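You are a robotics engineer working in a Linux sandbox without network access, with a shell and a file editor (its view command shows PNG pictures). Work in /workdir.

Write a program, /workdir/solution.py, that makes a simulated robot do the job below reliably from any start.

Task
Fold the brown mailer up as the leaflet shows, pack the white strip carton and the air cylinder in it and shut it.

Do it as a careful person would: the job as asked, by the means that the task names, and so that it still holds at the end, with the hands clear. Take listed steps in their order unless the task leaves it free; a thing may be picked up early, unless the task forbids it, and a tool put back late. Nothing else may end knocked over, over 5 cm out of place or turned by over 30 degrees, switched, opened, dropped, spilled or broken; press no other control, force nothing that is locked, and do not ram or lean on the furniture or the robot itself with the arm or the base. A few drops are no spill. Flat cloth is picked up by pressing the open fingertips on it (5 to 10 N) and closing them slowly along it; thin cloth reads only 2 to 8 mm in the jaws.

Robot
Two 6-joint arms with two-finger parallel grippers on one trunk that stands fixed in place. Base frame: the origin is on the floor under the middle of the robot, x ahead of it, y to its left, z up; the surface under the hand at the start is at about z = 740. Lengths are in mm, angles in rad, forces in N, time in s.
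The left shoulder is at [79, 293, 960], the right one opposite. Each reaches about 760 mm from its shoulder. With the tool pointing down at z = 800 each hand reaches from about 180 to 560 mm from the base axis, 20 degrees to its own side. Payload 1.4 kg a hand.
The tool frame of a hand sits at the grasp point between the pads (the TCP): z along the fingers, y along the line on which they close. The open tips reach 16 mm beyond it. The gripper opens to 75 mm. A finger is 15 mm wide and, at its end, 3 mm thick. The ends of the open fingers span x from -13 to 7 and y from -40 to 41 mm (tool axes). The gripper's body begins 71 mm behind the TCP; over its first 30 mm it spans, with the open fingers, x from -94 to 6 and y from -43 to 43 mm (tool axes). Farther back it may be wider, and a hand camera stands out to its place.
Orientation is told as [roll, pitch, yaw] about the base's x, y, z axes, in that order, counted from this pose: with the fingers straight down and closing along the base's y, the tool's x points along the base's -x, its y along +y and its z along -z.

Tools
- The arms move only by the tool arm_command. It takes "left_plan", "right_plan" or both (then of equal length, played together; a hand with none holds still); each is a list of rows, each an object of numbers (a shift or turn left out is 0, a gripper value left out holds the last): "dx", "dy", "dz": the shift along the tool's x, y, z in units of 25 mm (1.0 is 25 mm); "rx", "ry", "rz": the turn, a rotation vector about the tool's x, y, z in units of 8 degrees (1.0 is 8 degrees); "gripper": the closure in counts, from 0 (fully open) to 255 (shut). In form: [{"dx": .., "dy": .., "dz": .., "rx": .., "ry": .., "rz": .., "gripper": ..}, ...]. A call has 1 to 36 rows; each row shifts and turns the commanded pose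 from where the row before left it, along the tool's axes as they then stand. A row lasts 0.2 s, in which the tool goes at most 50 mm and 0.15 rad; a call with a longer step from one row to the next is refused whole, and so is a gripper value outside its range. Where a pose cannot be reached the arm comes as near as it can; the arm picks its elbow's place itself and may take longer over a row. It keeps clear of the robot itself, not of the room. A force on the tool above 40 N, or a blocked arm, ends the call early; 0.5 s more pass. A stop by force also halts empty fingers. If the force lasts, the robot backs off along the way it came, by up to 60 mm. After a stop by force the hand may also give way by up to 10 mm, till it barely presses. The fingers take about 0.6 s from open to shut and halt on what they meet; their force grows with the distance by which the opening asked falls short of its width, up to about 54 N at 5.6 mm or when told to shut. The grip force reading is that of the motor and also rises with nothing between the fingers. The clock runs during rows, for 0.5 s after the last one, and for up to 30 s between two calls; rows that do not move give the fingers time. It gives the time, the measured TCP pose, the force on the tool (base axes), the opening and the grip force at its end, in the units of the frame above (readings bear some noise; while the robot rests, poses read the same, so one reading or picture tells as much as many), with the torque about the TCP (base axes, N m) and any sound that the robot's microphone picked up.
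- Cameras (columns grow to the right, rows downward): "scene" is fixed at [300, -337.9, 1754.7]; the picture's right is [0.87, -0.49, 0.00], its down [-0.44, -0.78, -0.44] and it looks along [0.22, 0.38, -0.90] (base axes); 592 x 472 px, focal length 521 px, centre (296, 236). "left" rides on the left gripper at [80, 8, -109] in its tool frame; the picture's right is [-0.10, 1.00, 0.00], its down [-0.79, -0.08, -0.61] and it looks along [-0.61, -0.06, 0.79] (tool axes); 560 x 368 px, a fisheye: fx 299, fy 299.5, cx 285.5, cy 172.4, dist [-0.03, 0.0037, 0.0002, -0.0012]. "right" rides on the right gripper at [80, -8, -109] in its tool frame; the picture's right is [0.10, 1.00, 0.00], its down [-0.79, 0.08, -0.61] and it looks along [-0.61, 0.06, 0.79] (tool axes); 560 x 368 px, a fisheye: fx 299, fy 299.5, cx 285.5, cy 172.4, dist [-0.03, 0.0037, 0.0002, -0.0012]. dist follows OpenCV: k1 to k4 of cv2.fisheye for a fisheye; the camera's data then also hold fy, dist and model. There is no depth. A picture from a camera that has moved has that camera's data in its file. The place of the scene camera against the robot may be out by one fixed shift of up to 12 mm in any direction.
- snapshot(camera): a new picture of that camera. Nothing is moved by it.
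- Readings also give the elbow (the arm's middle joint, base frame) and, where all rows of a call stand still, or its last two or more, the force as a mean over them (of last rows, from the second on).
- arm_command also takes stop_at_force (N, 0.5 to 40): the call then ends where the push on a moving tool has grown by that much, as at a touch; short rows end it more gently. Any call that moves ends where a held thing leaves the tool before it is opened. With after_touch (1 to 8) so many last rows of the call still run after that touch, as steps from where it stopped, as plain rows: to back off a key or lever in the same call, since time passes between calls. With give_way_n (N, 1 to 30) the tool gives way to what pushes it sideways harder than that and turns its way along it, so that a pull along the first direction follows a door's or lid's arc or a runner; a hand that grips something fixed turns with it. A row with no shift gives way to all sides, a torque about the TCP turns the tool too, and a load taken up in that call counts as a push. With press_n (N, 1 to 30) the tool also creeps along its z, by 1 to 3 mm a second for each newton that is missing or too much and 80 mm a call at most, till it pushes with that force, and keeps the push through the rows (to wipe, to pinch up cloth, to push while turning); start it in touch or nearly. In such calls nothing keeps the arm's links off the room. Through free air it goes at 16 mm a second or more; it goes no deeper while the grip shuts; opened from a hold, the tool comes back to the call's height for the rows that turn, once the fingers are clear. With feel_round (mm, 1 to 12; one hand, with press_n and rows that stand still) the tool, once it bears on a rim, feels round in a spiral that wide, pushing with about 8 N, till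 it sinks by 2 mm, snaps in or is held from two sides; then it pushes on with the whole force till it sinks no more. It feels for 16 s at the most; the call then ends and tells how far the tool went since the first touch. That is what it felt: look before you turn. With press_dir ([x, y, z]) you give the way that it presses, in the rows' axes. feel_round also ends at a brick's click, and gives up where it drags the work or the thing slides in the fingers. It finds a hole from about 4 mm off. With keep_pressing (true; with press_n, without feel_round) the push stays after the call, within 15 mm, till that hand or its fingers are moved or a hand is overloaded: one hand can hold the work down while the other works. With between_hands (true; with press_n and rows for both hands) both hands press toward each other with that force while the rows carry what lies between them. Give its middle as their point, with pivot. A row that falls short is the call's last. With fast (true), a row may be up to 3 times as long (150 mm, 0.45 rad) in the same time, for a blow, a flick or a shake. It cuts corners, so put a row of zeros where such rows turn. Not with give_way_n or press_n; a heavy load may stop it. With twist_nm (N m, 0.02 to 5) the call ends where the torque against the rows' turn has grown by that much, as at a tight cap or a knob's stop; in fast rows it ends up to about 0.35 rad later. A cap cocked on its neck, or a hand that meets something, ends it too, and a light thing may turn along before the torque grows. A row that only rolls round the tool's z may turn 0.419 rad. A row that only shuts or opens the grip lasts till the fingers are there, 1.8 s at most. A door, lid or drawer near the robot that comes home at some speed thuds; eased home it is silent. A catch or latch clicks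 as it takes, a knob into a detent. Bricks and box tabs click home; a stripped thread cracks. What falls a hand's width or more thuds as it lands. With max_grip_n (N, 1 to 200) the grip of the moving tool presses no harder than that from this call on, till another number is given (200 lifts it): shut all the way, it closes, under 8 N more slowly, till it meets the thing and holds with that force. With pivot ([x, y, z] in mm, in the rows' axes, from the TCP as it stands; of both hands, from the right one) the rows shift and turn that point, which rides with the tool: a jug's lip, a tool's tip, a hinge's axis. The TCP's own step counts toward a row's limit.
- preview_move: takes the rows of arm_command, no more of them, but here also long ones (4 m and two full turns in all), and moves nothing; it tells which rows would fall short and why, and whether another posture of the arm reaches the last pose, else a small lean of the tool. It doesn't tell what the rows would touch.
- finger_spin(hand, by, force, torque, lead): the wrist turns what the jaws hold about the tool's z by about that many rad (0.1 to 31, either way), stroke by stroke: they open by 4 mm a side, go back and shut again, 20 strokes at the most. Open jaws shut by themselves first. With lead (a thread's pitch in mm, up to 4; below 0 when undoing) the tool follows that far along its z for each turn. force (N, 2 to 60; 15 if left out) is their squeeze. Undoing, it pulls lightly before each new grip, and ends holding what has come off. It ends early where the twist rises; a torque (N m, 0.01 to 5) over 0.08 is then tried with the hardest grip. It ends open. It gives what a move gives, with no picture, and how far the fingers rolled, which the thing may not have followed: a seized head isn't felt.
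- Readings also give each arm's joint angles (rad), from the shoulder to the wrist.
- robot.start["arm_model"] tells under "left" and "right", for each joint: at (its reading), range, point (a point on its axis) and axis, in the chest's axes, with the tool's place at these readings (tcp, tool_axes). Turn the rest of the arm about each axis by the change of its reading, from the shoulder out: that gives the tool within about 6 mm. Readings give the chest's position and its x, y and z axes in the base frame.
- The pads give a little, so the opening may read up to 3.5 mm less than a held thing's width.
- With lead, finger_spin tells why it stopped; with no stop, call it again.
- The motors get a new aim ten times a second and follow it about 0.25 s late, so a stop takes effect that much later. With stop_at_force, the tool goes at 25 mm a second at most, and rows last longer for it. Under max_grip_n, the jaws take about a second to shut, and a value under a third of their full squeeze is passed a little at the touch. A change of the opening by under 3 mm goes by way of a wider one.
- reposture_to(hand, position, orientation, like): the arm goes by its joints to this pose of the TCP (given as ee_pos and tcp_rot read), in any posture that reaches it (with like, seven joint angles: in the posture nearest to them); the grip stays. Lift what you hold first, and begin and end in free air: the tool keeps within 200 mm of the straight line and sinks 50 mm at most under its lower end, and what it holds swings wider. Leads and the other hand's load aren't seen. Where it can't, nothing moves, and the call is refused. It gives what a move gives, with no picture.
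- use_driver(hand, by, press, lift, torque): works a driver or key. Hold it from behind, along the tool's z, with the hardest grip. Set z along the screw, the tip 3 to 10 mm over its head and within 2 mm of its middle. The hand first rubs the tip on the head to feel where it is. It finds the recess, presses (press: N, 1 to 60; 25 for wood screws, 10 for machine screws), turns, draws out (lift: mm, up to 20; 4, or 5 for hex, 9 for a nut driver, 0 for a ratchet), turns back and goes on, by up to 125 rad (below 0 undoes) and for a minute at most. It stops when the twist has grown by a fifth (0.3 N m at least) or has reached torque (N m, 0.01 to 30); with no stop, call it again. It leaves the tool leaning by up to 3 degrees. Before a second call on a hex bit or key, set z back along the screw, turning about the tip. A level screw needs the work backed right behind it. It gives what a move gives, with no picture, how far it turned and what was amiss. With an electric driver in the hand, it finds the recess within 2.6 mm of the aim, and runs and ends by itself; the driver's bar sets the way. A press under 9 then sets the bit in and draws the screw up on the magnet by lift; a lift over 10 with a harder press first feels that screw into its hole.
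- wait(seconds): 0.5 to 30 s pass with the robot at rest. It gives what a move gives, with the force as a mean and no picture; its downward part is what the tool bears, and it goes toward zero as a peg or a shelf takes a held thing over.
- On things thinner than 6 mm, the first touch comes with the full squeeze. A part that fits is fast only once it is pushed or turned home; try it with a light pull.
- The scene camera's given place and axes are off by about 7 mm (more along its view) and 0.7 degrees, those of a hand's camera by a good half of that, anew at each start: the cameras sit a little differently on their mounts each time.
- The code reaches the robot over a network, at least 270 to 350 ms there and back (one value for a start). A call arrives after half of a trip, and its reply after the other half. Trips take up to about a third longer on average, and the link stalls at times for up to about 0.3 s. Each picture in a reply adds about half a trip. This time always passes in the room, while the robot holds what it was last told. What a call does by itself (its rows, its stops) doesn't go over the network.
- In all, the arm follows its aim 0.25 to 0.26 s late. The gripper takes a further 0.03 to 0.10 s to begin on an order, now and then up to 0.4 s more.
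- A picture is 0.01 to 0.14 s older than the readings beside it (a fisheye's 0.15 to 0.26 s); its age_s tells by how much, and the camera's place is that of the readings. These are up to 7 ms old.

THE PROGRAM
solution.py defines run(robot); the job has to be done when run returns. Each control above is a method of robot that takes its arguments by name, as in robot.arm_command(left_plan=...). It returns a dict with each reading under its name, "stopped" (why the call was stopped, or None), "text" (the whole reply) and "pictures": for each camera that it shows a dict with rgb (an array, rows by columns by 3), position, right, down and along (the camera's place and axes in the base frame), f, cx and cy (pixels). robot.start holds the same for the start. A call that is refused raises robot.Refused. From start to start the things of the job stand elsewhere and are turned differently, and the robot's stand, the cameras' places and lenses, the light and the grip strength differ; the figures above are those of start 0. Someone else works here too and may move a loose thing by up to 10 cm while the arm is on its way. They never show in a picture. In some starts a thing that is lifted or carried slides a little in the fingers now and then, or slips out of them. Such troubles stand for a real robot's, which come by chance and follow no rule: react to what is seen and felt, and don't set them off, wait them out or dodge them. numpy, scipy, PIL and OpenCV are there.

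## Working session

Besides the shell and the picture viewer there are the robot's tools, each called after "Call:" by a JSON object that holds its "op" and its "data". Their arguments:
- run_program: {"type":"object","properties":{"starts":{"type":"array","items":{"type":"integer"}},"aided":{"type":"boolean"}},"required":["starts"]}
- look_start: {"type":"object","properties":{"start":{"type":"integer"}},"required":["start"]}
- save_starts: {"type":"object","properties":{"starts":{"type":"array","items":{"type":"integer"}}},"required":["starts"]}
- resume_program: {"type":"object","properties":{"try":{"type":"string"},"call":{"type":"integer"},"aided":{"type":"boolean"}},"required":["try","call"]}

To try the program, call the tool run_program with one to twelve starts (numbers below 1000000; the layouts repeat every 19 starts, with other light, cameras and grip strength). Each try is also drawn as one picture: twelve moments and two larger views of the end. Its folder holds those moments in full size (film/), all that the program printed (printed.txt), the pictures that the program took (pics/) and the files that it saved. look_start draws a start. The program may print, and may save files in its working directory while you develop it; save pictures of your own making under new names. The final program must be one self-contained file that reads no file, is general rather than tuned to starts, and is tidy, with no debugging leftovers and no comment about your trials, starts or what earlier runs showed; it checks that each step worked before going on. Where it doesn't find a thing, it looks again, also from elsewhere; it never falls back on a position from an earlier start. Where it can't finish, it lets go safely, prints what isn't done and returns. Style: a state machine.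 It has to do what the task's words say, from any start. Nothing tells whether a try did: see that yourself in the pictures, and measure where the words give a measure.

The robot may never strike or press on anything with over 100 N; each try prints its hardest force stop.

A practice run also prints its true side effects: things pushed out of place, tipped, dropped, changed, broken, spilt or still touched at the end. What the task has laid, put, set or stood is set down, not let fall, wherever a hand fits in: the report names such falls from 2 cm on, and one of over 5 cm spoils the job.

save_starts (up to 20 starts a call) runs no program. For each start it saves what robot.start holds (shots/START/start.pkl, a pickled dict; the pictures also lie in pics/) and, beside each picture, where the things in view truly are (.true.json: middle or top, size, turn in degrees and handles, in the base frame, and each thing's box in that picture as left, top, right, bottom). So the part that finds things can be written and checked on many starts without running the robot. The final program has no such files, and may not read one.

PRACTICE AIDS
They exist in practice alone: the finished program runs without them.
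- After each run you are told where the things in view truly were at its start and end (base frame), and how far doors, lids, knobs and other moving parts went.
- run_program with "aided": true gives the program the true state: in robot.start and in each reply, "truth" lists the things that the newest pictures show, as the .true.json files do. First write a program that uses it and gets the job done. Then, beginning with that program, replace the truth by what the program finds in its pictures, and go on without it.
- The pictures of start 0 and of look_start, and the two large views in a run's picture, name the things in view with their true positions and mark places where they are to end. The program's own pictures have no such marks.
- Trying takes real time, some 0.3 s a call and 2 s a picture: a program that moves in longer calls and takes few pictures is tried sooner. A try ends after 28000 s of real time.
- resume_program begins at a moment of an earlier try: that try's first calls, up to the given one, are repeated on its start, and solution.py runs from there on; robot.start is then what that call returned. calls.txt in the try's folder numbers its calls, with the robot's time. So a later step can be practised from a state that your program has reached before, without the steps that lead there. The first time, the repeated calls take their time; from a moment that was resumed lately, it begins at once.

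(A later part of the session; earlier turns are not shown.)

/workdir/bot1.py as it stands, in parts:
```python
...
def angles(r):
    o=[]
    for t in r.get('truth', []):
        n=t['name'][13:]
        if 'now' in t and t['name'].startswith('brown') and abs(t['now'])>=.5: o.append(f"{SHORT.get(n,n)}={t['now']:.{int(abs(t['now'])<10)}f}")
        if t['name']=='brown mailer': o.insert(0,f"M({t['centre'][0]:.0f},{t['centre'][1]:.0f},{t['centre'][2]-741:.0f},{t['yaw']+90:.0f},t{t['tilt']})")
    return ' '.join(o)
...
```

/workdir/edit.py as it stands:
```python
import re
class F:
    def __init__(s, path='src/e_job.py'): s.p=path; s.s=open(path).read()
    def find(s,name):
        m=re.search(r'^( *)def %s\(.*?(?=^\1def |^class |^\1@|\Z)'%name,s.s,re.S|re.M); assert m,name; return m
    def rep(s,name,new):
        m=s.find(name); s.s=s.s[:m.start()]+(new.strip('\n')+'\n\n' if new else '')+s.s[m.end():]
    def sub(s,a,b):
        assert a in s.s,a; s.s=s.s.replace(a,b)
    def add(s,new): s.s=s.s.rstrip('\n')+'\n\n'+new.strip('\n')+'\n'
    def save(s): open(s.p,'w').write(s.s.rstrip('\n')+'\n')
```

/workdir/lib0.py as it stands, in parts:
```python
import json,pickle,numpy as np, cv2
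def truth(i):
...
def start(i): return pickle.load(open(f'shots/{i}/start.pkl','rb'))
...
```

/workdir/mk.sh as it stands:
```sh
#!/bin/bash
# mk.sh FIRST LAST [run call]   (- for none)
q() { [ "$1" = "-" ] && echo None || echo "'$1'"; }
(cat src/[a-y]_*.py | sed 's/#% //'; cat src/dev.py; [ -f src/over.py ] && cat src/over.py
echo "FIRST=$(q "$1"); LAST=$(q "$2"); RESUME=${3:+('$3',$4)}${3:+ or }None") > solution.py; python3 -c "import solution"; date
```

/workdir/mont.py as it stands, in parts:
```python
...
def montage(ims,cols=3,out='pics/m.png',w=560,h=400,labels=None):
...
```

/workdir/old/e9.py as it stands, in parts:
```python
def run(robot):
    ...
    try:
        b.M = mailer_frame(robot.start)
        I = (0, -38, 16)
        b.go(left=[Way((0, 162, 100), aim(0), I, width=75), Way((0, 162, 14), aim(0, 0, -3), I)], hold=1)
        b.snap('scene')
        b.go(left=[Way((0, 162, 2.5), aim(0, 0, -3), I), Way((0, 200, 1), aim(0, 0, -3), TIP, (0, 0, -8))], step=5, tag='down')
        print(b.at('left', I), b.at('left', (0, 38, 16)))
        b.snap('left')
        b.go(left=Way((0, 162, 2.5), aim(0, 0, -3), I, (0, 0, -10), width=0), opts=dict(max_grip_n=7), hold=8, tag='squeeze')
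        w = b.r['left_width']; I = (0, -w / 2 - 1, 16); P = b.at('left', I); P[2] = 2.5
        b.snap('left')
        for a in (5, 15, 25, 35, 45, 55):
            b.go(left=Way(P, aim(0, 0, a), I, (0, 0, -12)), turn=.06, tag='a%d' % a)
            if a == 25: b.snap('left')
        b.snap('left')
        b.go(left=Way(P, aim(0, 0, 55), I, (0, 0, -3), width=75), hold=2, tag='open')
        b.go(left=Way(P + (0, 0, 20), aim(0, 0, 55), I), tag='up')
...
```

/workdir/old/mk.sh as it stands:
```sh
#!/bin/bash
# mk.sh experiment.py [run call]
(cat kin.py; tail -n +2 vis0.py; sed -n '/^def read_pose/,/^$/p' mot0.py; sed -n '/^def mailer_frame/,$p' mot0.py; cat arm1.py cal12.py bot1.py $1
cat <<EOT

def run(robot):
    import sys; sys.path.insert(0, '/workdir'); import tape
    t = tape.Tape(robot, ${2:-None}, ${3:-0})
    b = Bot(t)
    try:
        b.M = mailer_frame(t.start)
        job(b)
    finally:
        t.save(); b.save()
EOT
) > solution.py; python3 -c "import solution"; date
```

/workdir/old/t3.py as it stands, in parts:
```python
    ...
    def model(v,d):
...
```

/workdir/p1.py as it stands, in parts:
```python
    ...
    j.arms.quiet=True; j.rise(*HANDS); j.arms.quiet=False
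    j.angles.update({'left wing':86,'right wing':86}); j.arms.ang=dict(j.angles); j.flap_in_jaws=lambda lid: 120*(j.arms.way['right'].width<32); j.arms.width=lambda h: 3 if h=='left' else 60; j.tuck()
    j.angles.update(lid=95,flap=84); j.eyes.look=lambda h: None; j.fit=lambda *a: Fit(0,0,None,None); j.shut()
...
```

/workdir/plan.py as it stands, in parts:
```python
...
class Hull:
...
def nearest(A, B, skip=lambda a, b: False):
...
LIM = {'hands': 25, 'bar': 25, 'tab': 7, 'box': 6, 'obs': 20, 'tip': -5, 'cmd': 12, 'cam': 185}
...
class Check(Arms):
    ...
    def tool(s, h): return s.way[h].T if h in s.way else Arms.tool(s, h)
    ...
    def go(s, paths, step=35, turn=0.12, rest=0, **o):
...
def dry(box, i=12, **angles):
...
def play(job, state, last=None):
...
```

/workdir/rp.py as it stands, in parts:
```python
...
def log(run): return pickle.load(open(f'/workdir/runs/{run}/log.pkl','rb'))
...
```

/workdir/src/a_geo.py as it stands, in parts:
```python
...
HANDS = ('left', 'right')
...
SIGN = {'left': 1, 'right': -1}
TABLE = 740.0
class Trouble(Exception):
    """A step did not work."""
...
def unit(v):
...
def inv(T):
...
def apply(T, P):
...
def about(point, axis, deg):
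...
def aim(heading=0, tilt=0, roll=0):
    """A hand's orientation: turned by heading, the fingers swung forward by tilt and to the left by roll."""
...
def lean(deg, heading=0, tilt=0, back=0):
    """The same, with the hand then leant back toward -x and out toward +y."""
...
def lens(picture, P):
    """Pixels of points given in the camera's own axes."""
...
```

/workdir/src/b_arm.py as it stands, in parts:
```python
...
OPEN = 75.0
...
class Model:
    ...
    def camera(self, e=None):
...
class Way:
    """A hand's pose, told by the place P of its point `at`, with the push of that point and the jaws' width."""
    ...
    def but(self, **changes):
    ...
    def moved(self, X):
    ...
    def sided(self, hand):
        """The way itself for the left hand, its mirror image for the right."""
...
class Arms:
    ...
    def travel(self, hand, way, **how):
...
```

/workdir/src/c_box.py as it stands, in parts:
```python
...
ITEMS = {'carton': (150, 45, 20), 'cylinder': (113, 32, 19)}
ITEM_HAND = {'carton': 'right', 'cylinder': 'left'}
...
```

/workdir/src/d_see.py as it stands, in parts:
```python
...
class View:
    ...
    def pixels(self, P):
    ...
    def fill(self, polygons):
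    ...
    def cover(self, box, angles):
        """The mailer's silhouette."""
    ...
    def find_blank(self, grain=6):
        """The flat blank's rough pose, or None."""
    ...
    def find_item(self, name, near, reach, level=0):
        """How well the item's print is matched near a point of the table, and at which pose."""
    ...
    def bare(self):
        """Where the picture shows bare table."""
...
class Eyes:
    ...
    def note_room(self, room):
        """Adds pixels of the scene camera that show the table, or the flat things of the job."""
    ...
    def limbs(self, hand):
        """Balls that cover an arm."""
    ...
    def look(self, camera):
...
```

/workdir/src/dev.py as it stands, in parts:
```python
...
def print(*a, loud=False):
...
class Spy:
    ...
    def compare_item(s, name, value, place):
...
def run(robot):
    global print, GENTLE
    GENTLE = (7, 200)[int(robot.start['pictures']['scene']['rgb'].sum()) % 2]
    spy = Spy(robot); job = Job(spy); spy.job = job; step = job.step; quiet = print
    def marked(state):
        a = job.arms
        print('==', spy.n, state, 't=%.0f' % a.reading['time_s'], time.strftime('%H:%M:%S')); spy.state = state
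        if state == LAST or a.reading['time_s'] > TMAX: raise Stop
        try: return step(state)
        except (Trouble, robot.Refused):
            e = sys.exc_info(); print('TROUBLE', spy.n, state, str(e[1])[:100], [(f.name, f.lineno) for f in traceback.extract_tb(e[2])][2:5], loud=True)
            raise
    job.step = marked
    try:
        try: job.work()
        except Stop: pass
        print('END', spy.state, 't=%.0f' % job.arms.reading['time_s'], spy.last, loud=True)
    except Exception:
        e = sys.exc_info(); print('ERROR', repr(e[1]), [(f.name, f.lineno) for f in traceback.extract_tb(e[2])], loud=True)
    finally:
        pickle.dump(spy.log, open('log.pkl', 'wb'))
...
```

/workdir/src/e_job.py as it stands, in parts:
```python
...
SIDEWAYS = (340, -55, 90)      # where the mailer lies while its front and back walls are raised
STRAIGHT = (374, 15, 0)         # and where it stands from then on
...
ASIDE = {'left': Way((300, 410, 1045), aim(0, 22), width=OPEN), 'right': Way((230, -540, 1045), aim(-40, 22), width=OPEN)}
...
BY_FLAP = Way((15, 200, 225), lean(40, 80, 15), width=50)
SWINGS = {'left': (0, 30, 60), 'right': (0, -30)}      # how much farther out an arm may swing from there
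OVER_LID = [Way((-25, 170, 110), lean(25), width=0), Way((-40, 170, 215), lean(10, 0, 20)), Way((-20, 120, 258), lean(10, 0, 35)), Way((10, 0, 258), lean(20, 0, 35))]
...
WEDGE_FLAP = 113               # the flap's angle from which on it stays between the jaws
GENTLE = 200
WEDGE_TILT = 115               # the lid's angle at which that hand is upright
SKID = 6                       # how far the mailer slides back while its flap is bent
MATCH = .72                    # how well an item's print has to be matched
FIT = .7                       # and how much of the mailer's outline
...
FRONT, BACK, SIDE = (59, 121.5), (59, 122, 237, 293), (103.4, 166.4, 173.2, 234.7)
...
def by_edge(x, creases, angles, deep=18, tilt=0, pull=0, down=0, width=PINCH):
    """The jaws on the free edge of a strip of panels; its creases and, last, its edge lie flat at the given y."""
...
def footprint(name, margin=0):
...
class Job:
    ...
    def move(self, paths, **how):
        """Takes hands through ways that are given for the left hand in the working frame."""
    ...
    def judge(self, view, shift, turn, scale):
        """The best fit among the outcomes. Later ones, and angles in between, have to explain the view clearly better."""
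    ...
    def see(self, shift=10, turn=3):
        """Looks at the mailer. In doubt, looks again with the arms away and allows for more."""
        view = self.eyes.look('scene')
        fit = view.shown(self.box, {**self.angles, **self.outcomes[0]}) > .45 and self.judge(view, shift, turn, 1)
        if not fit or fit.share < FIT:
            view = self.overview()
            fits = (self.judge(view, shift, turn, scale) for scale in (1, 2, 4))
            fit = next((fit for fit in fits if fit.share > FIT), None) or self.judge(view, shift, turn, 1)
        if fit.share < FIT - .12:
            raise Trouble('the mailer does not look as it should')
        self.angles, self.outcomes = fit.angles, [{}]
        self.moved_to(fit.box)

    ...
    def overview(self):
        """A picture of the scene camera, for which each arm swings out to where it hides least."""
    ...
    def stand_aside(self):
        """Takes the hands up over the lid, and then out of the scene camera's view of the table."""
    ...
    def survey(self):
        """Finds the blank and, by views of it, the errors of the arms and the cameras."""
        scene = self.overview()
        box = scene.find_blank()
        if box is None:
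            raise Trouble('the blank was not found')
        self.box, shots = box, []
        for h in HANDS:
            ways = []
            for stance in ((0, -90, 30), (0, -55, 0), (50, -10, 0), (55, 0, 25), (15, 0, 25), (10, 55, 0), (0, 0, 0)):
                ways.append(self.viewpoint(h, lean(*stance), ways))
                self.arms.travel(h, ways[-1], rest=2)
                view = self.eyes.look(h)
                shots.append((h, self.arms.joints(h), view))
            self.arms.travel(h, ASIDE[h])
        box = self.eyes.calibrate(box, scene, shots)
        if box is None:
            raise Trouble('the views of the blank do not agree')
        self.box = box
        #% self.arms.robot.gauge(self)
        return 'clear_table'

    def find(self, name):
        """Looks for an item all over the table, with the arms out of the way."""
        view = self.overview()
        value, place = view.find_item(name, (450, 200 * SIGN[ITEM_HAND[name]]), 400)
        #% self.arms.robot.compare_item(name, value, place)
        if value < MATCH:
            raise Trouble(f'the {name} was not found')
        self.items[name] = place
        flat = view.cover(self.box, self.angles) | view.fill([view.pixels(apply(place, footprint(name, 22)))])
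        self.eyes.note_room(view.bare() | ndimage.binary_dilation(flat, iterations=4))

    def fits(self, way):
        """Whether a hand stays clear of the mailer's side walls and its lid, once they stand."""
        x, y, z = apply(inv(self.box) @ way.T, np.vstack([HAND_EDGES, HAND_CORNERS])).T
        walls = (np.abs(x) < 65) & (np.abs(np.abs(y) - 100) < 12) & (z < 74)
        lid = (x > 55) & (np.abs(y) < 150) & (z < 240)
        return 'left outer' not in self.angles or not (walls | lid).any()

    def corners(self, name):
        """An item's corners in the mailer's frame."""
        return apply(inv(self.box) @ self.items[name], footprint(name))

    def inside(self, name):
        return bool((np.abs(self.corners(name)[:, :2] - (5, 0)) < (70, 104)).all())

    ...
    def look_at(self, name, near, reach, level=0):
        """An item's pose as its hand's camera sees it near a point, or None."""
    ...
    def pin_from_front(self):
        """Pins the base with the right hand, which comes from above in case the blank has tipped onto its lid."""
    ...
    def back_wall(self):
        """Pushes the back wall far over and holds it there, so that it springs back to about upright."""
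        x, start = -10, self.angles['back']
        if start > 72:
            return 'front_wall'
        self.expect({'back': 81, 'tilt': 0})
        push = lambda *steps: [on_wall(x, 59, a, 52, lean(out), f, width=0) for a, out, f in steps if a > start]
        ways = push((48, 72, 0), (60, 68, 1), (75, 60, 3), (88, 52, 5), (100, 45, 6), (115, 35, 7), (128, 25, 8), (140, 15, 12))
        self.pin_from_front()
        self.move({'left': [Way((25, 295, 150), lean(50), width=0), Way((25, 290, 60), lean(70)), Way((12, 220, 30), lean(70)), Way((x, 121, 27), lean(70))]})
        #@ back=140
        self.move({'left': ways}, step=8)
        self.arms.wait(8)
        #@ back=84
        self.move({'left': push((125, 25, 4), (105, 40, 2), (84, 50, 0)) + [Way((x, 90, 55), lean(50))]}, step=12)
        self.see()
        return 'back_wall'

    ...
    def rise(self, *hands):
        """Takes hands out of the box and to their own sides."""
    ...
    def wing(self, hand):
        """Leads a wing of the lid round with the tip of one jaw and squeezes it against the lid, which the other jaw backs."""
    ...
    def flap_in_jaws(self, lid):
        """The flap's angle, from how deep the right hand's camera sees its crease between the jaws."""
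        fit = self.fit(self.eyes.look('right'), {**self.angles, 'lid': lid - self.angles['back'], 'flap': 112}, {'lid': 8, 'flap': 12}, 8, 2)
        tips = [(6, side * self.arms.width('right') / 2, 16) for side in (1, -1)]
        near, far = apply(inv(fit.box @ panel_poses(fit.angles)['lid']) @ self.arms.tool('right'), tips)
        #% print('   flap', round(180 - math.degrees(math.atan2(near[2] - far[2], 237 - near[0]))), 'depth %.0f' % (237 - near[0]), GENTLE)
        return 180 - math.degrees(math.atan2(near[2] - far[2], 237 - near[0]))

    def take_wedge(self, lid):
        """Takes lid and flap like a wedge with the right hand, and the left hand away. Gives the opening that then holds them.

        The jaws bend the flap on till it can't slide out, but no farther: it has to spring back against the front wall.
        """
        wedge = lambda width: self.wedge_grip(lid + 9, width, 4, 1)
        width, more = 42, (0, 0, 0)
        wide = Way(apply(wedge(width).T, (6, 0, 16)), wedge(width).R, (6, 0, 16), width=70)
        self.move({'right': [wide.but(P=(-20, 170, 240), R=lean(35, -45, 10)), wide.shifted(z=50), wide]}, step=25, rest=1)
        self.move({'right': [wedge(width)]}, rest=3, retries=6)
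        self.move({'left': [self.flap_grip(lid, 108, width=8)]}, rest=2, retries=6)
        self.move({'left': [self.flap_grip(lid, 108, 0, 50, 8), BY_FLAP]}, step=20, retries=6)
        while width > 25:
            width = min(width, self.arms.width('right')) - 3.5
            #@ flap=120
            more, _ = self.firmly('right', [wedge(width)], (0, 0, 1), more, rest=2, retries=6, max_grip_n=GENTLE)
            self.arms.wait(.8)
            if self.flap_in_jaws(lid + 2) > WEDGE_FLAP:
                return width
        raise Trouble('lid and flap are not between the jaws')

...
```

```bash
cd /workdir && sed -n 20,200p plan.py | cut -c1-260; grep -E "^==" runs/061_start106/trace.txt | awk '{printf "%s %s %s; ", $2,$3,($4 ~ /t=/ ? "" : $4)}'
```

```text
    X = inv(TA) @ TB
    if np.linalg.norm(apply(X, B.c) - A.c) - A.r - B.r > far: return far
    return min(A.sd(apply(X, B.S)).min(), B.sd(apply(inv(X), A.S)).min(), far)
def sect(z, x0, t): return boxpts((x0, 6.5), (0, t), (z,))
F1 = sect(16, -8, 3) + sect(-4, -31, 7) + sect(-16, -46, 10.5)
F2 = sect(-16, -46, 10.5) + sect(-45, -84, 24) + sect(-56, -92, 26)
flip = lambda P: [(x, -y, z) for x, y, z in P]
FING = {1: [Hull(F1, 'tip+', 3), Hull(F2, 'finger+')], -1: [Hull(flip(F1), 'tip-', 3), Hull(flip(F2), 'finger-')]}
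def handparts(s):
    return [Hull(boxpts((-94, 6), (-44, 44), (-82, -56)), 'body'), Hull(cyl((-45, 0, -82), (-45, 0, -190), 30), 'motor', 10),
            Hull(cyl((-15, 0, -120), (75, 8 * s, -120), 6), 'stalk'), Hull(boxpts((70, 96), (8 * s - 11, 8 * s + 11), (-130, -104)), 'cam')]
HAND = {'left': handparts(1), 'right': handparts(-1)}
S12 = start(12)
MODEL = {h: Model(S12, h) for h in HANDS}
for h in HANDS: MODEL[h].error = np.zeros(24)
def link_poses(ch, q):
    R, t = np.eye(3), np.zeros(3); out = []
    for p, a, d in zip(ch.points, ch.axes, q - ch.q0):
        S = rot(a * d); t = t + R @ (p - S @ p); R = R @ S; out.append(pose(t, R))
    return out
def armparts(ch):
    p, a = ch.points, ch.axes; up = a[5]; c = p[5] + up * ((p[4] - p[5]) @ up); out = unit(p[4] - c)
    return [(1, Hull(cyl(p[1], p[2], 36), 'upper', 20)), (2, Hull(cyl(p[2] + [0, 0, 55], p[3], 32), 'fore', 20)),
            (3, Hull(cyl(p[3] - 36 * a[3], p[3] + 36 * a[3], 32), 'wrist', 12)), (3, Hull(cyl(p[4], p[4] + 56 * out, 30), 'yawmotor', 12)), (2, Hull(cyl(p[2] - 50 * a[2], p[2] + 50 * a[2], 45), 'elbow', 20))]
ARM = {h: armparts(MODEL[h].chain) for h in HANDS}
BODY = [Hull(boxpts((-40, 158), (-400, 400), (838, 868)), 'bar', 15)]
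def parts(h, q, w):
    ch = MODEL[h].chain; T = ch.fk(q); L = link_poses(ch, q)
    return [(f, T @ pose((0, s * w / 2, 0))) for s in (1, -1) for f in FING[s]] + [(p, T) for p in HAND[h]] + [(p, L[j]) for j, p in ARM[h]]
PH = {n: Hull([(x, y, z) for x, y in v[3] for z in (0, CARD)], n, 5) for n, v in PANELS.items()}
def boxparts(M, ang): return [(PH[n], M @ T) for n, T in panel_poses(ang).items()]
def nearest(A, B, skip=lambda a, b: False):
    return min([(round(float(dist(a, Ta, b, Tb)), 1), a.name, b.name) for a, Ta in A for b, Tb in B if not skip(a.name, b.name)], default=(99, '', ''))
def lowest(A, skip=('tip+', 'tip-')): return min((round(float(apply(T, a.V)[:, 2].min() - 740), 1), a.name) for a, T in A if a.name not in skip)
def draw(items, eye, target, size=(640, 480), f=900, im=None, proj=None):
    if proj is None:
        eye = np.array(eye, float); z = unit(np.array(target) - eye); x = unit(np.cross(z, [0, 0, 1]) if abs(z[2]) < .999 else [0, -1, 0]); C = inv(pose(eye, np.array([x, np.cross(z, x), z]).T))
        pic = dict(f=f, cx=size[0] / 2, cy=size[1] / 2)
    else: C, pic = proj
    col = np.full((size[1], size[0], 3), 235, np.uint8); zb = np.full((size[1], size[0]), 1e9)
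    for (H, T), c in items:
        V = apply(C @ T, H.V)
        if V[:, 2].min() < 20: continue
        uv = lens(pic, V)
        for t, n in zip(H.tri, H.n):
            n = (C @ T)[:3, :3] @ n
            if n @ V[t[0]] > 0: continue
            x0, y0 = np.maximum(uv[t].min(0).astype(int), 0); x1, y1 = np.minimum(uv[t].max(0).astype(int) + 2, size)
            if x1 <= x0 or y1 <= y0: continue
            m = np.zeros((y1 - y0, x1 - x0), np.uint8); cv2.fillConvexPoly(m, ((uv[t] - [x0, y0]) * 16).astype(np.int32), 1, 8, 4)
            ys, xs = np.nonzero(m); ys += y0; xs += x0
            if not len(ys): continue
            d = np.clip((n @ V[t[0]]) / (n[0] * (xs - pic['cx']) / pic['f'] + n[1] * (ys - pic['cy']) / pic['f'] + n[2] - 1e-9), V[t, 2].min(), V[t, 2].max())
            k = d < zb[ys, xs]; zb[ys[k], xs[k]] = d[k]; col[ys[k], xs[k]] = np.array(c) * (.55 + .45 * abs(n @ unit([.4, -.5, -.8])))
    return col


OBS = [(Hull(p, n, 15), np.eye(4)) for n, p in dict(tray=boxpts((150, 470), (-520, -340), (740, 778)), gauges=boxpts((370, 545), (-600, -397), (740, 825)),
    board=[(x, y, z) for x in (135, 555) for y, z in ((600, 740), (610, 740), (478, 1005), (486, 1005))],
    leaflet=[(x, y, z) for y in (-215, 205) for x, z in ((578, 740), (780, 740), (700, 1005))], leaflet2=[(x, y, z) for y in (-260, 260) for x, z in ((615, 740), (780, 740), (735, 1005))]).items()]
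class Fake:
    """Ideal robot for dry runs."""
    Refused = Exception
    def __init__(s, i=12):
        s.start = dict(start(i)); s.r = dict(s.start); s.r['stopped'] = None
    def arm_command(s, **k): return s.r
    def wait(s, seconds): s.r['time_s'] += seconds + .4; return s.r
    def snapshot(s, camera): return s.r
def report(A, B, worst, extra=()):
    res = {'hands': nearest(A['left'], A['right'])}
    for h in HANDS:
        res[h[0] + '-bar'] = nearest([x for x in A[h] if x[0].name != 'upper'], [(BODY[0], np.eye(4))]); res[h[0] + '-tab'] = lowest(A[h])
        res[h[0] + '-box'] = nearest([x for x in A[h] if not x[0].name.startswith('tip')], B)
        res[h[0] + '-tip'] = nearest([x for x in A[h] if x[0].name.startswith('tip')], [b for b in B if b[0].name != 'base'])
        if extra: res[h[0] + '-obs'] = nearest(A[h], extra)
    for key, v in res.items():
        if key not in worst or v < worst[key]: worst[key] = v
LIM = {'hands': 25, 'bar': 25, 'tab': 7, 'box': 6, 'obs': 20, 'tip': -5, 'cmd': 12, 'cam': 185}
def worst_text(worst): return ['%s=%.0f(%s)' % (k, v[0], '/'.join(v[1:])) for k, v in worst.items() if v[0] < LIM[k.split('-')[-1]]]
def scene_items(Q, W, M, ang):
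    return [(x, (205, 160, 105)) for x in boxparts(M, ang)] + [(x, (110, 130, 220)) for x in parts('left', Q['left'], W['left'])] + [(x, (110, 200, 130)) for x in parts('right', Q['right'], W['right'])]
class Check(Arms):
    def setup(s, job):
        s.job = job
        for h in HANDS: s.model[h].error = np.zeros(24); s.sync(h)
        s.ang = {}; s.next = None; s.w = {h: 75. for h in HANDS}; s.frames = []; s.boxM = None; s.nextM = None; s.quiet = False; s.obs = OBS; s.miss = {}
    def hint(s, M=None, later=None, **a):
        if later is not None: s.later = later
        if later is not None and M is None: return
        s.next = {**(s.next or s.ang), **{k.replace('_', ' '): v for k, v in a.items()}}; s.nextM = M
    def tool(s, h): return s.way[h].T if h in s.way else Arms.tool(s, h)
    def anchor(s): pass
    def sync(s, h):
        if h in s.way: s.way[h] = s.way[h].by_tip()
        else: Arms.sync(s, h)
    def width(s, h): return getattr(s, 'fake_width', {}).get(h) or max(s.w[h], 3)
    def missed(s, h, miss):
        if miss[0] > 1.5 or miss[1] > .02: s.miss[h] = max(s.miss.get(h, (0, 0)), (round(miss[0]), round(math.degrees(miss[1]))))
    def go(s, paths, step=35, turn=0.12, rest=0, **o):
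        f = sys._getframe(1)
        while f.f_code.co_name in ('move', 'travel', 'firmly', 'press'): f = f.f_back
        tag = '%s:%d' % (f.f_code.co_name[:9], f.f_lineno - f.f_code.co_firstlineno)
        if o.get('max_grip_n') == 5: paths = {h: [w.but(width=41) for w in p] for h, p in paths.items()}
        s.miss = {}; P = s.rows(paths, step, turn)
        n = max(len(p) for p in P.values()); a0 = s.ang; a1 = s.next or a0; s.next = None
        M0 = s.job.box; M1 = s.nextM if s.nextM is not None else M0; s.nextM = None
        worst = {}; qs = {h: [s.q[h]] for h in P}
        for k in range(n):
            for h, p in P.items():
                s.way[h], s.q[h], s.asked[h] = p[k]; qs[h].append(s.q[h])
                if s.way[h].width is not None: s.w[h] = s.way[h].width
            f = (k + 1) / n; ang = {x: a0.get(x, 0) + f * (a1[x] - a0.get(x, 0)) for x in a1}; M = blend(M0, M1, f)
            if s.quiet or (k % 2 and k < n - 1): continue
            report({h: parts(h, s.q[h], s.w[h]) for h in HANDS}, boxparts(M, ang), worst, s.obs)
            C = {h: parts(h, s.model[h].chain.ik(s.asked[h], TIP, s.q[h], -9, 9)[0], s.w[h]) for h in HANDS}
            worst['cam-cam'] = min(worst.get('cam-cam', (999,)), *[(round(apply(s.asked[h], HAND_CORNERS)[:, 0].min()), h) for h in HANDS])
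            worst['cmd'] = min(worst.get('cmd', (99,)), nearest(C['left'], C['right']))
        s.ang = a1; s.robot.r['time_s'] += (n + rest) * .2 + .9
        s.frames.append((tag, dict(s.q), dict(s.w), M1, a1))
        if s.quiet: return
        out = worst_text(worst) + ['MISS %s %s' % x for x in s.miss.items()]
        for h in P:
            c = s.model[h].chain; Q = np.array(qs[h]); m = np.minimum(Q - c.lo, c.hi - Q).min(0)
            if m.min() < .2: out.append('%s-q%d=%.2f' % (h[0], m.argmin() + 1, m.min()))
            if np.abs(np.diff(Q, axis=0)).max() > .3: out.append('%s-jump=%.2f' % (h[0], np.abs(np.diff(Q, axis=0)).max()))
        if out or VERBOSE: print('%2d %5.1f %-12s' % (len(s.frames) - 1, s.robot.r['time_s'], tag), *out)
    def show(s, sel, views=((-500, 0, 500),), cols=4, size=(450, 340), f=620):
        from mont import montage
        ims = []; L = []
        for i in sel:
            tag, Q, W, M, ang = s.frames[i]
            for v in views:
                c = M[:3, 3] + [0, 0, 70]; ims.append(draw(scene_items(Q, W, M, ang), c + v, c, size, f)); L.append('%d %s' % (i, tag))
        montage(ims, cols, w=size[0], h=size[1], labels=L)
VERBOSE = False
def dry(box, i=12, **angles):
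    job = Job(Fake(i)); job.arms.__class__ = Check; job.arms.way = {}; job.arms.setup(job); job.box = on_table(*box); job.see = lambda **k: (job.angles.update(job.outcomes[0]), setattr(job, 'outcomes', [{}])); job.eyes.look = lambda c: None; job.eyes.clear = l
    job.arms.ang = {k.replace('_', ' '): v for k, v in angles.items()}; job.angles = dict(job.arms.ang)
    for n, t in (('carton', 'white strip carton'), ('cylinder', 'air cylinder')): t = truth(i)[t]; job.items[n] = on_table(*t['centre'][:2], t['yaw'])
    return job
def play(job, state, last=None):
    while state and state != last and hasattr(job, state.split()[0]):
        print('==', state, '%.0f' % job.arms.robot.r['time_s']); state = getattr(job, state.split()[0])(*state.split()[1:])
0 survey ; 35 clear_table ; 47 turn_blank ; 53 turn_blank ; 59 turn_blank ; 65 turn_blank ; 71 turn_blank ; 73 crease_back ; 88 crease_front ; 101 back_wall ; 106 back_wall ; 106 front_wall ; 116 front_wall ; 116 turn_back ; 122 turn_back ; 128 turn_back ; 128 ears right; 145 ears right; 145 ears left; 161 ears left; 161 square ; 173 square ; 173 crease_side left; 205 crease_side left; 205 roll_side left; 244 roll_side left; 244 crease_side right; 276 crease_side right; 276 roll_side right; 305 roll_side right; 305 pack carton; 326 pack carton; 326 pack cylinder; 343 pack cylinder; 343 wing left; 358 wing left; 358 wing right; 373 wing right; 373 tuck ; 407 tuck ; 407 shut ; 
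```

```bash
cd /workdir && cat > lf3.py <<'E'
from plan import *
import plan
board=[(Hull([(x, y, z) for x in (135, 555) for y, z in ((414, 740), (607, 740), (478, 1005))],'board',15),np.eye(4))]
for k in ('hands','bar','tab','box','tip','cmd','cam'): plan.LIM[k]=-999
plan.LIM['obs']=25
def rep(A,B,worst,extra=()):
    v=nearest(A['left'],board)
    if 'l-obs' not in worst or v<worst['l-obs']: worst['l-obs']=v
plan.report=rep
j=dry(SIDEWAYS); j.arms.quiet=True; j.stand_aside(); j.arms.quiet=False
play(j,'crease_back','turn_back')
j=dry(STRAIGHT,back=82,front=83,lid=6); j.arms.quiet=True; j.rise(*HANDS); j.arms.quiet=False
j.arms.clicks=0; j.latch=lambda h:None
play(j,'ears left','crease_side right')
j.angles.update({'right wing':86}); j.wing('left')
E
python3 lf3.py 2>&1 | grep -E "==|obs|Err" | cut -c1-120; python3 - <<'E'
from rp import *
import mont
L=log('061_start106'); ims=[]
for tag,r,_ in L:
    if tag.startswith('snap') and ('flap_in' in tag): ims.append(r['pictures']['right']['rgb'][100:300,150:420]); break
ims.append(L[0][1]['pictures']['left']['rgb']); ims.append(L[0][1]['pictures']['scene']['rgb'])
mont.montage(ims,3,w=560,h=420)
E
```

```text
== crease_back 8
12  34.1 take_edge:25 l-obs=10(yawmotor/board)
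13  35.6 scoop:3      l-obs=6(yawmotor/board)
14  37.3 scoop:4      l-obs=17(yawmotor/board)
15  39.0 pinch:2      l-obs=-6(yawmotor/board)
16  40.3 pinch:3      l-obs=-6(yawmotor/board)
17  46.2 crease_ba:8  l-obs=3(yawmotor/board) l-q4=0.20
== crease_front 49
20  54.3 crease_fr:9  l-obs=-5(yawmotor/board)
21  55.8 scoop:3      l-obs=-5(yawmotor/board)
22  57.5 scoop:4      l-obs=-5(yawmotor/board)
23  59.2 pinch:2      l-obs=-5(yawmotor/board)
24  60.5 pinch:3      l-obs=-5(yawmotor/board)
25  62.2 crease_fr:12 l-obs=-5(yawmotor/board)
26  65.1 crease_fr:15 l-obs=-2(yawmotor/board)
27  68.4 crease_fr:18 l-obs=-2(yawmotor/board)
28  70.3 pin_from_:4  l-obs=-2(yawmotor/board)
29  73.0 pin_from_:5  l-obs=-2(yawmotor/board)
30  75.3 pin_from_:6  l-obs=-2(yawmotor/board)
== back_wall 75
31  78.4 back_wall:9  l-obs=-27(yawmotor/board) l-jump=0.37
== back_wall 94
== front_wall 94
== front_wall 127
== ears left 4
== ears left 48
== square 48
== square 74
== crease_side left 74
28  93.1 take_edge:25 l-obs=-2(yawmotor/board)
29  94.6 scoop:3      l-obs=-7(yawmotor/board)
30  96.3 scoop:4      l-obs=4(yawmotor/board)
== crease_side left 126
== roll_side left 126
42 133.9 roll_side:17 l-obs=-1(yawmotor/board)
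43 137.4 roll_side:19 l-obs=22(yawmotor/board)
== roll_side left 156
58 165.9 wing:12      l-obs=-7(yawmotor/board)
```

View /workdir/pics/m.png

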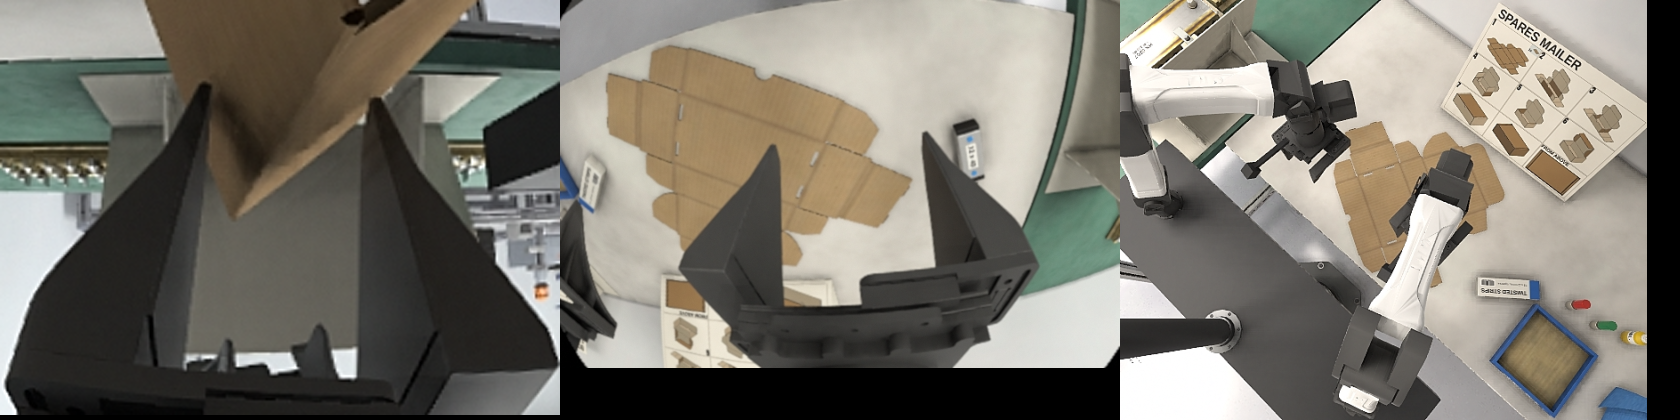

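```bash
cd /workdir && cat > ed.py <<'E'
from edit import F
f=F()
f.sub("""        self.move({'left': [Way((25, 295, 150), lean(50), width=0), Way((25, 290, 60), lean(70)), Way((12, 220, 30), lean(70)), Way((x, 121, 27), lean(70))]})""",
"""        self.move({'left': [Way((25, 288, 150), lean(46), width=0), Way((25, 282, 100), lean(46)), Way((20, 245, 55), lean(56)),
                            Way((10, 200, 30), lean(68)), Way((x, 121, 27), lean(70))]})""")
f.sub("\nGENTLE = 200","")
f.sub("max_grip_n=GENTLE","max_grip_n=7")
f.sub(", 'depth %.0f' % (237 - near[0]), GENTLE)",", 'depth %.0f' % (237 - near[0]))")
f.sub("{'lid': 8, 'flap': 12}, 8, 2)","{'lid': 8, 'flap': 12}, 8, 3)")
f.sub("self.flap_in_jaws(lid + 2)","self.flap_in_jaws(lid + 9)")
f.sub("SWINGS = {'left': (0, 30, 60), 'right': (0, -30)}      # how much farther out an arm may swing from there",
      "SWINGS = {'left': (0, 30, 60, -30), 'right': (0, -30, 30, 60)}      # how far an arm may swing from there")
f.rep('overview','''
    def overviews(self):
        """Pictures of the scene camera with the arms swung to ever other places, first to where they hide least."""
        self.stand_aside()
        swing = lambda h, deg: about(self.arms.model[h].root[:3, 3], (0, 0, 1), deg)
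        balls = {h: np.array(self.eyes.limbs(h)) for h in HANDS}
        shade = lambda h, deg: self.eyes.shade(np.c_[apply(swing(h, deg), balls[h][:, :3]), balls[h][:, 3]]) + abs(deg) / 1000
        for degs in zip(*[sorted(SWINGS[h], key=functools.partial(shade, h)) for h in HANDS]):
            arcs = {h: [ASIDE[h].moved(swing(h, s * deg)) for s in (0, .5, 1)] for h, deg in zip(HANDS, degs) if deg}
            if arcs:
                self.arms.go(arcs, rest=1)
            view = self.eyes.look('scene')
            if arcs:
                self.arms.go({h: arc[::-1] for h, arc in arcs.items()})
            yield view
''')
f.sub('''            view = self.overview()
            fits = (self.judge(view, shift, turn, scale) for scale in (1, 2, 4))
            fit = next((fit for fit in fits if fit.share > FIT), None) or self.judge(view, shift, turn, 1)
        if fit.share < FIT - .12:
            raise Trouble('the mailer does not look as it should')
''','''            for view in self.overviews():
                fits = (self.judge(view, shift, turn, scale) for scale in (1, 2, 4))
                fit = next((fit for fit in fits if fit.share > FIT), None) or self.judge(view, shift, turn, 1)
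                if fit.share > FIT - .12:
                    break
            else:
                raise Trouble('the mailer does not look as it should')
''')
f.sub('''        scene = self.overview()
        box = scene.find_blank()
        if box is None:
            raise Trouble('the blank was not found')
''','''        for scene in self.overviews():
            box = scene.find_blank()
            if box is not None:
                break
        else:
            raise Trouble('the blank was not found')
''')
f.rep('find','''
    def find(self, name):
        """Looks for an item all over the table: with the scene camera and the arms out of its way, then with the hand's camera."""
        for view in self.overviews():
            self.eyes.note_room(view.bare() | ndimage.binary_dilation(view.cover(self.box, self.angles), iterations=4))
            value, place = view.find_item(name, (450, 200 * SIGN[ITEM_HAND[name]]), 400)
            #% self.arms.robot.compare_item(name, value, place)
            if value > MATCH:
                break
        else:
            place = self.scan(name)
        self.items[name] = place
        self.eyes.note_room(ndimage.binary_dilation(view.fill([view.pixels(apply(place, footprint(name, 22)))]), iterations=4))

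    def scan(self, name):
        """An item's pose, sought with its hand's camera from high over the table."""
        hand = ITEM_HAND[name]
        for x, y in ((400, 400), (440, 240), (400, 80), (280, 160), (280, 340)):
            self.arms.travel(hand, Way((x, y, TABLE + 275), aim(0, (x - 280) / 8), width=OPEN).sided(hand), rest=1)
            place = self.look_at(name, (x + (x - 240) / 2, y * SIGN[hand]), 220)
            if place is not None:
                return place
        raise Trouble(f'the {name} was not found')
''')
f.save()
d=F('src/dev.py')
d.sub("    global print, GENTLE\n    GENTLE = (7, 200)[int(robot.start['pictures']['scene']['rgb'].sum()) % 2]\n","    global print\n")
d.save()
E
python3 ed.py; grep -n "overview()" src/*.py plan.py q*.py; ./mk.sh - -; python3 lf3.py 2>&1 | grep -E "back_wall|Err" | cut -c1-120; cat > p2.py <<'E'
from plan import *
for b,l,f in ((26,7,0),(33,10,6),(20,3,0)):
    j=dry(SIDEWAYS,back=b,lid=l,flap=f,front=14); j.arms.quiet=True; j.stand_aside(); j.pin_from_front(); j.move({'left':[by_edge(0,BACK,(22,0,0),deep=-20,width=50).but(R=lean(60))]}); j.arms.quiet=False
    print(b,l,f); j.back_wall()
j=dry(STRAIGHT,back=86,front=84,lid=6,left_outer=90,left_top=90,left_inner=90,right_outer=90,right_top=90,right_inner=90); j.arms.quiet=True; j.stand_aside(); j.arms.quiet=False
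print('overviews'); list(j.overviews()); j.look_at=lambda *a:None
for n in ITEMS:
    print(n)
    try: j.scan(n)
    except Trouble: j.stand_aside()
E
python3 p2.py | cut -c1-200
```

```text
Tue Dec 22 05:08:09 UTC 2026
== back_wall 75
31  78.6 back_wall:9  l-obs=19(yawmotor/board)
== back_wall 94
26 7 0
 8  23.5 back_wall:9  l-box=-13(body/lid) r-box=1(body/front)
 9  28.0 back_wall:12 l-box=-9(body/lid) r-box=-12(yawmotor/flap)
10  39.3 back_wall:15 r-box=1(body/front)
33 10 6
 8  23.5 back_wall:9  l-box=-1(body/lid) r-box=1(body/front)
 9  28.0 back_wall:12 r-box=-13(motor/flap)
10  39.3 back_wall:15 r-box=-7(yawmotor/flap)
20 3 0
 8  23.5 back_wall:9  l-box=-26(motor/flap) r-box=1(body/front)
 9  28.0 back_wall:12 l-box=-12(body/lid) r-box=-5(yawmotor/flap)
10  39.3 back_wall:15 r-box=1(body/front)
overviews
 4  10.9 overviews:9  cam-cam=84(left)
 5  13.2 overviews:12 cam-cam=84(left)
 6  16.5 overviews:9  cam-cam=0(left)
 7  19.6 overviews:12 cam-cam=0(left)
 8  22.1 overviews:9  cam-cam=112(right)
 9  24.4 overviews:12 cam-cam=112(right)
10  27.7 overviews:9  cam-cam=112(right)
11  30.8 overviews:12 cam-cam=112(right)
carton
12  33.5 scan:4       cam-cam=129(right)
13  35.8 scan:4       cam-cam=161(left)
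14  38.1 scan:4       cam-cam=161(left) r-q4=0.09
15  40.4 scan:4       cam-cam=161(left) MISS right (0, 1) r-q4=0.03
16  42.7 scan:4       cam-cam=161(left) r-q4=0.03
17  44.4 stand_asi:9  cam-cam=161(left) r-q4=0.03
18  46.9 stand_asi:10 cam-cam=112(right)
cylinder
19  48.8 scan:4       cam-cam=112(right)
20  51.1 scan:4       cam-cam=112(right)
21  53.4 scan:4       cam-cam=112(right) l-q4=0.09
22  55.7 scan:4       cam-cam=112(right) MISS left (0, 1) l-q4=0.03
23  58.0 scan:4       cam-cam=112(right) l-q4=0.03
24  59.7 stand_asi:9  cam-cam=112(right) l-q4=0.03
25  61.4 stand_asi:10 cam-cam=112(right)
```

```bash
cd /workdir && cat > p2.py <<'E'
from plan import *
import plan
plan.LIM['box']=99; plan.LIM['tip']=40
x=-10
old=[Way((25, 295, 150), lean(50), width=0), Way((25, 290, 60), lean(70)), Way((12, 220, 30), lean(70)), Way((x, 121, 27), lean(70))]
new=[Way((25, 288, 150), lean(46), width=0), Way((25, 282, 100), lean(46)), Way((20, 245, 55), lean(56)),Way((10, 200, 30), lean(68)), Way((x, 121, 27), lean(70))]
new2=[Way((25, 290, 150), lean(46), width=0), Way((25, 285, 85), lean(46)), Way((20, 245, 42), lean(58)),Way((10, 205, 28), lean(70)), Way((x, 121, 27), lean(70))]
for b,l,f in ((26,7,0),(20,3,0)):
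  for P in old,new,new2:
    j=dry(SIDEWAYS,back=b,lid=l,flap=f,front=14); j.arms.quiet=True; j.stand_aside(); j.pin_from_front(); j.move({'left':[by_edge(0,BACK,(22,0,0),deep=-20,width=50).but(R=lean(60))]}); j.arms.quiet=False
    print(b,l,f)
    for w in P: j.move({'left':[w]},step=10)
E
python3 p2.py | sed 's/r-box[^ ]*//; s/r-tip[^ ]*//' | cut -c22-120; grep -h -B1 "back_wall:9" runs/061_start*/trace.txt | grep -oE "B=[0-9]+/[0-9]+|lid=[0-9]+" | tr '\n' ' '; grep -h "back_wall:9" runs/061_start*/trace.txt | cut -c1-120
```

```text
 l-box=40(body/back) l-tip=28(tip-/flap)  
 l-box=40(body/back) l-tip=27(tip-/flap)  
 l-box=24(body/flap)  
 l-box=-13(body/lid) l-tip=0(tip-/lid)  

 l-box=40(body/back) l-tip=26(tip+/flap)  
 l-box=33(finger+/flap) l-tip=18(tip-/flap)  
 l-box=19(finger-/flap) l-tip=20(tip-/flap)  
 l-box=7(body/flap) l-tip=31(tip-/flap)  
 l-box=-13(body/lid) l-tip=0(tip-/lid)  

 l-box=40(body/back) l-tip=27(tip+/flap)  
 l-box=31(finger-/flap) l-tip=21(tip+/flap)  
 l-box=17(body/flap) l-tip=31(tip-/flap)  
 l-box=16(body/flap)  
 l-box=-13(body/lid) l-tip=0(tip-/lid)  

 l-box=40(body/back) l-tip=23(tip-/flap)  
 l-box=34(finger+/flap) l-tip=13(tip+/flap)  
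 l-box=-1(body/flap) l-tip=19(tip-/flap)  
 l-box=-26(motor/flap) l-tip=-3(tip-/lid)  

 l-box=40(body/back) l-tip=22(tip-/flap)  
 l-box=36(finger-/flap) l-tip=9(tip-/flap)  
 l-box=-5(finger-/flap) l-tip=-3(tip-/flap)  
 l-box=-13(body/flap) l-tip=4(tip-/flap)  
 l-box=-26(motor/flap) l-tip=-3(tip-/lid)  

 l-box=40(body/back) l-tip=22(tip-/flap)  
 l-box=33(finger-/flap) l-tip=6(tip-/flap)  
 l-box=2(finger-/flap) l-tip=3(tip-/flap)  
 l-box=-12(body/flap) l-tip=12(tip-/flap)  
 l-box=-26(motor/flap) l-tip=-2(tip-/lid)  
lid=9 lid=8 lid=8 lid=8 lid=9 lid=10 lid=8 lid=8 lid=7 lid=9 lid=9 118 back_wall:9 l(121,10,27)d(-2,-1,-3)F(1,-1,0)w0 B=32 lid=9
100 back_wall:9 l(121,10,27)d(2,-2,-2)F(0,-1,-1)w0 M(333,-49,87.5) B=31 lid=8
126 back_wall:9 l(121,10,27)d(1,-1,-2)F(1,-2,-3)w0 M(336,-53,87.2) B=31 Lo=-1 lid=8
102 back_wall:9 l(121,10,27)d(4,1,-2)F(1,-1,-1)w0 M(336,-43,87.0) B=30 lid=8
96 back_wall:9 l(121,10,27)d(1,0,2)F(2,-0,2)w0 B=32 lid=9
100 back_wall:9 l(121,10,27)d(1,-2,0)F(1,-1,-1)w0 M(346,-47,89.1) B=30 lid=10
106 back_wall:9 l(121,10,27)d(1,-0,-0)F(2,-2,-0)w0 M(332,-56,88.1) B=31 lid=8
90 back_wall:9 l(121,10,27)d(2,-1,0)F(1,-1,-4)w0 M(334,-52,90.2) B=32 lid=8
110 back_wall:9 l(121,10,27)d(1,-1,-2)F(1,-0,-3)w0 B=32 lid=7
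112 back_wall:9 l(121,10,27)d(1,-1,-2)F(2,-1,-1)w0 M(333,-61,89.7) B=30 lid=9
106 back_wall:9 l(121,10,27)d(3,-1,-0)F(2,-3,-3)w0 M(336,-55,89.0) B=30 lid=9
```

```bash
cd /workdir && cat > ed.py <<'E'
from edit import F
f=F()
f.sub("""[Way((25, 288, 150), lean(46), width=0), Way((25, 282, 100), lean(46)), Way((20, 245, 55), lean(56)),
                            Way((10, 200, 30), lean(68)),""","""[Way((25, 290, 150), lean(46), width=0), Way((25, 285, 85), lean(46)), Way((20, 245, 42), lean(58)),
                            Way((10, 205, 28), lean(70)),""")
f.rep('scan','''
    def scan(self, name):
        """An item's pose, sought with its hand's camera from high over the table."""
        hand = ITEM_HAND[name]
        for x, y, heading in ((420, 330, 0), (400, 220, 55), (400, 60, 55), (420, 120, 0)):
            way = Way((x, y, TABLE + 265), aim(heading, 10), width=OPEN).sided(hand)
            self.arms.travel(hand, way, rest=1)
            place = self.look_at(name, way.P + 130 * unit(-way.R[:, 0] * (1, 1, 0)), 220)
            if place is not None:
                return place
        raise Trouble(f'the {name} was not found')
''')
f.save()
E
python3 ed.py; ./mk.sh - -; python3 lf3.py 2>&1 | grep -E "back_wall:|Err" | cut -c1-120; cat > p2.py <<'E'
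from plan import *
j=dry(STRAIGHT,back=86,front=84,lid=6,left_outer=90,left_top=90,left_inner=90,right_outer=90,right_top=90,right_inner=90); j.arms.quiet=True; j.stand_aside(); j.arms.quiet=False
import plan; plan.LIM['box']=40; plan.LIM['tip']=40; plan.LIM['cam']=100
def la(name,near,reach):
    h=ITEM_HAND[name]; T=j.arms.tool(h)@j.arms.model[h].camera(); pic=j.arms.robot.start['pictures'][h]
    G=np.array([(x,y*SIGN[h],760) for x in range(200,701,50) for y in range(0,501,50)]); uv=lens(pic,apply(inv(T),G))
    ok=(uv[:,0]>40)&(uv[:,0]<520)&(uv[:,1]>15)&(uv[:,1]<np.where(np.abs(uv[:,0]-285)<60,260,150))&(np.hypot(*(G[:,:2]-near[:2]).T)<reach)
    global seen; seen=seen+ok.reshape(11,11)
j.look_at=la
for n in ITEMS:
    print(n); seen=0
    try: j.scan(n)
    except Trouble: j.stand_aside()
    print(seen)
E
python3 p2.py | cut -c1-200
```

```text
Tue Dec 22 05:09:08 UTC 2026
31  78.6 back_wall:9  l-obs=18(yawmotor/board) l-jump=0.31
carton
 4  11.5 scan:5       r-q4=0.14
 5  14.2 scan:5       r-q4=0.05
 6  16.5 scan:5       r-tip=29(tip+/flap) MISS right (1, 6) r-q4=0.03
 7  19.2 scan:5       r-tip=29(tip+/flap) MISS right (0, 5) r-q4=0.03
 8  20.9 stand_asi:9  r-tip=31(tip+/flap) r-q4=0.03
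[[0 0 0 0 0 0 0 0 0 0 0]
 [0 0 0 0 0 0 0 0 0 0 0]
 [0 0 0 1 1 1 1 1 1 1 0]
 [0 0 0 1 1 1 2 1 1 1 1]
 [0 0 1 1 1 2 2 2 1 1 1]
 [1 2 2 3 4 4 4 2 2 2 1]
 [2 2 2 4 4 4 4 3 2 2 2]
 [2 2 2 4 4 4 4 3 2 2 2]
 [2 2 2 4 4 4 4 2 2 2 2]
 [0 2 2 2 2 4 3 1 2 2 1]
 [1 1 1 1 1 1 1 1 1 0 0]]
cylinder
10  26.9 scan:5       l-q4=0.14
11  29.6 scan:5       l-q4=0.05
12  31.9 scan:5       l-tip=26(tip-/flap) MISS left (1, 6) l-q4=0.03
13  34.6 scan:5       l-tip=30(tip-/flap) MISS left (0, 5) l-q4=0.03
14  36.3 stand_asi:9  l-tip=28(tip-/flap) l-q4=0.03
15  39.2 stand_asi:10 l-tip=38(tip-/flap)
[[0 0 0 0 0 0 0 0 0 0 0]
 [0 0 0 0 0 0 0 0 0 0 0]
 [0 0 0 1 1 1 1 1 1 1 0]
 [0 0 0 1 1 1 2 1 1 1 1]
 [0 0 1 1 1 2 2 2 1 1 1]
 [1 2 2 3 4 4 4 2 2 2 1]
 [2 2 2 4 4 4 4 2 2 2 2]
 [2 2 2 4 4 4 4 3 2 2 2]
 [2 2 2 4 4 4 4 2 2 2 2]
 [1 2 2 1 3 4 3 1 2 2 1]
 [1 1 1 1 2 1 1 1 1 0 0]]
```

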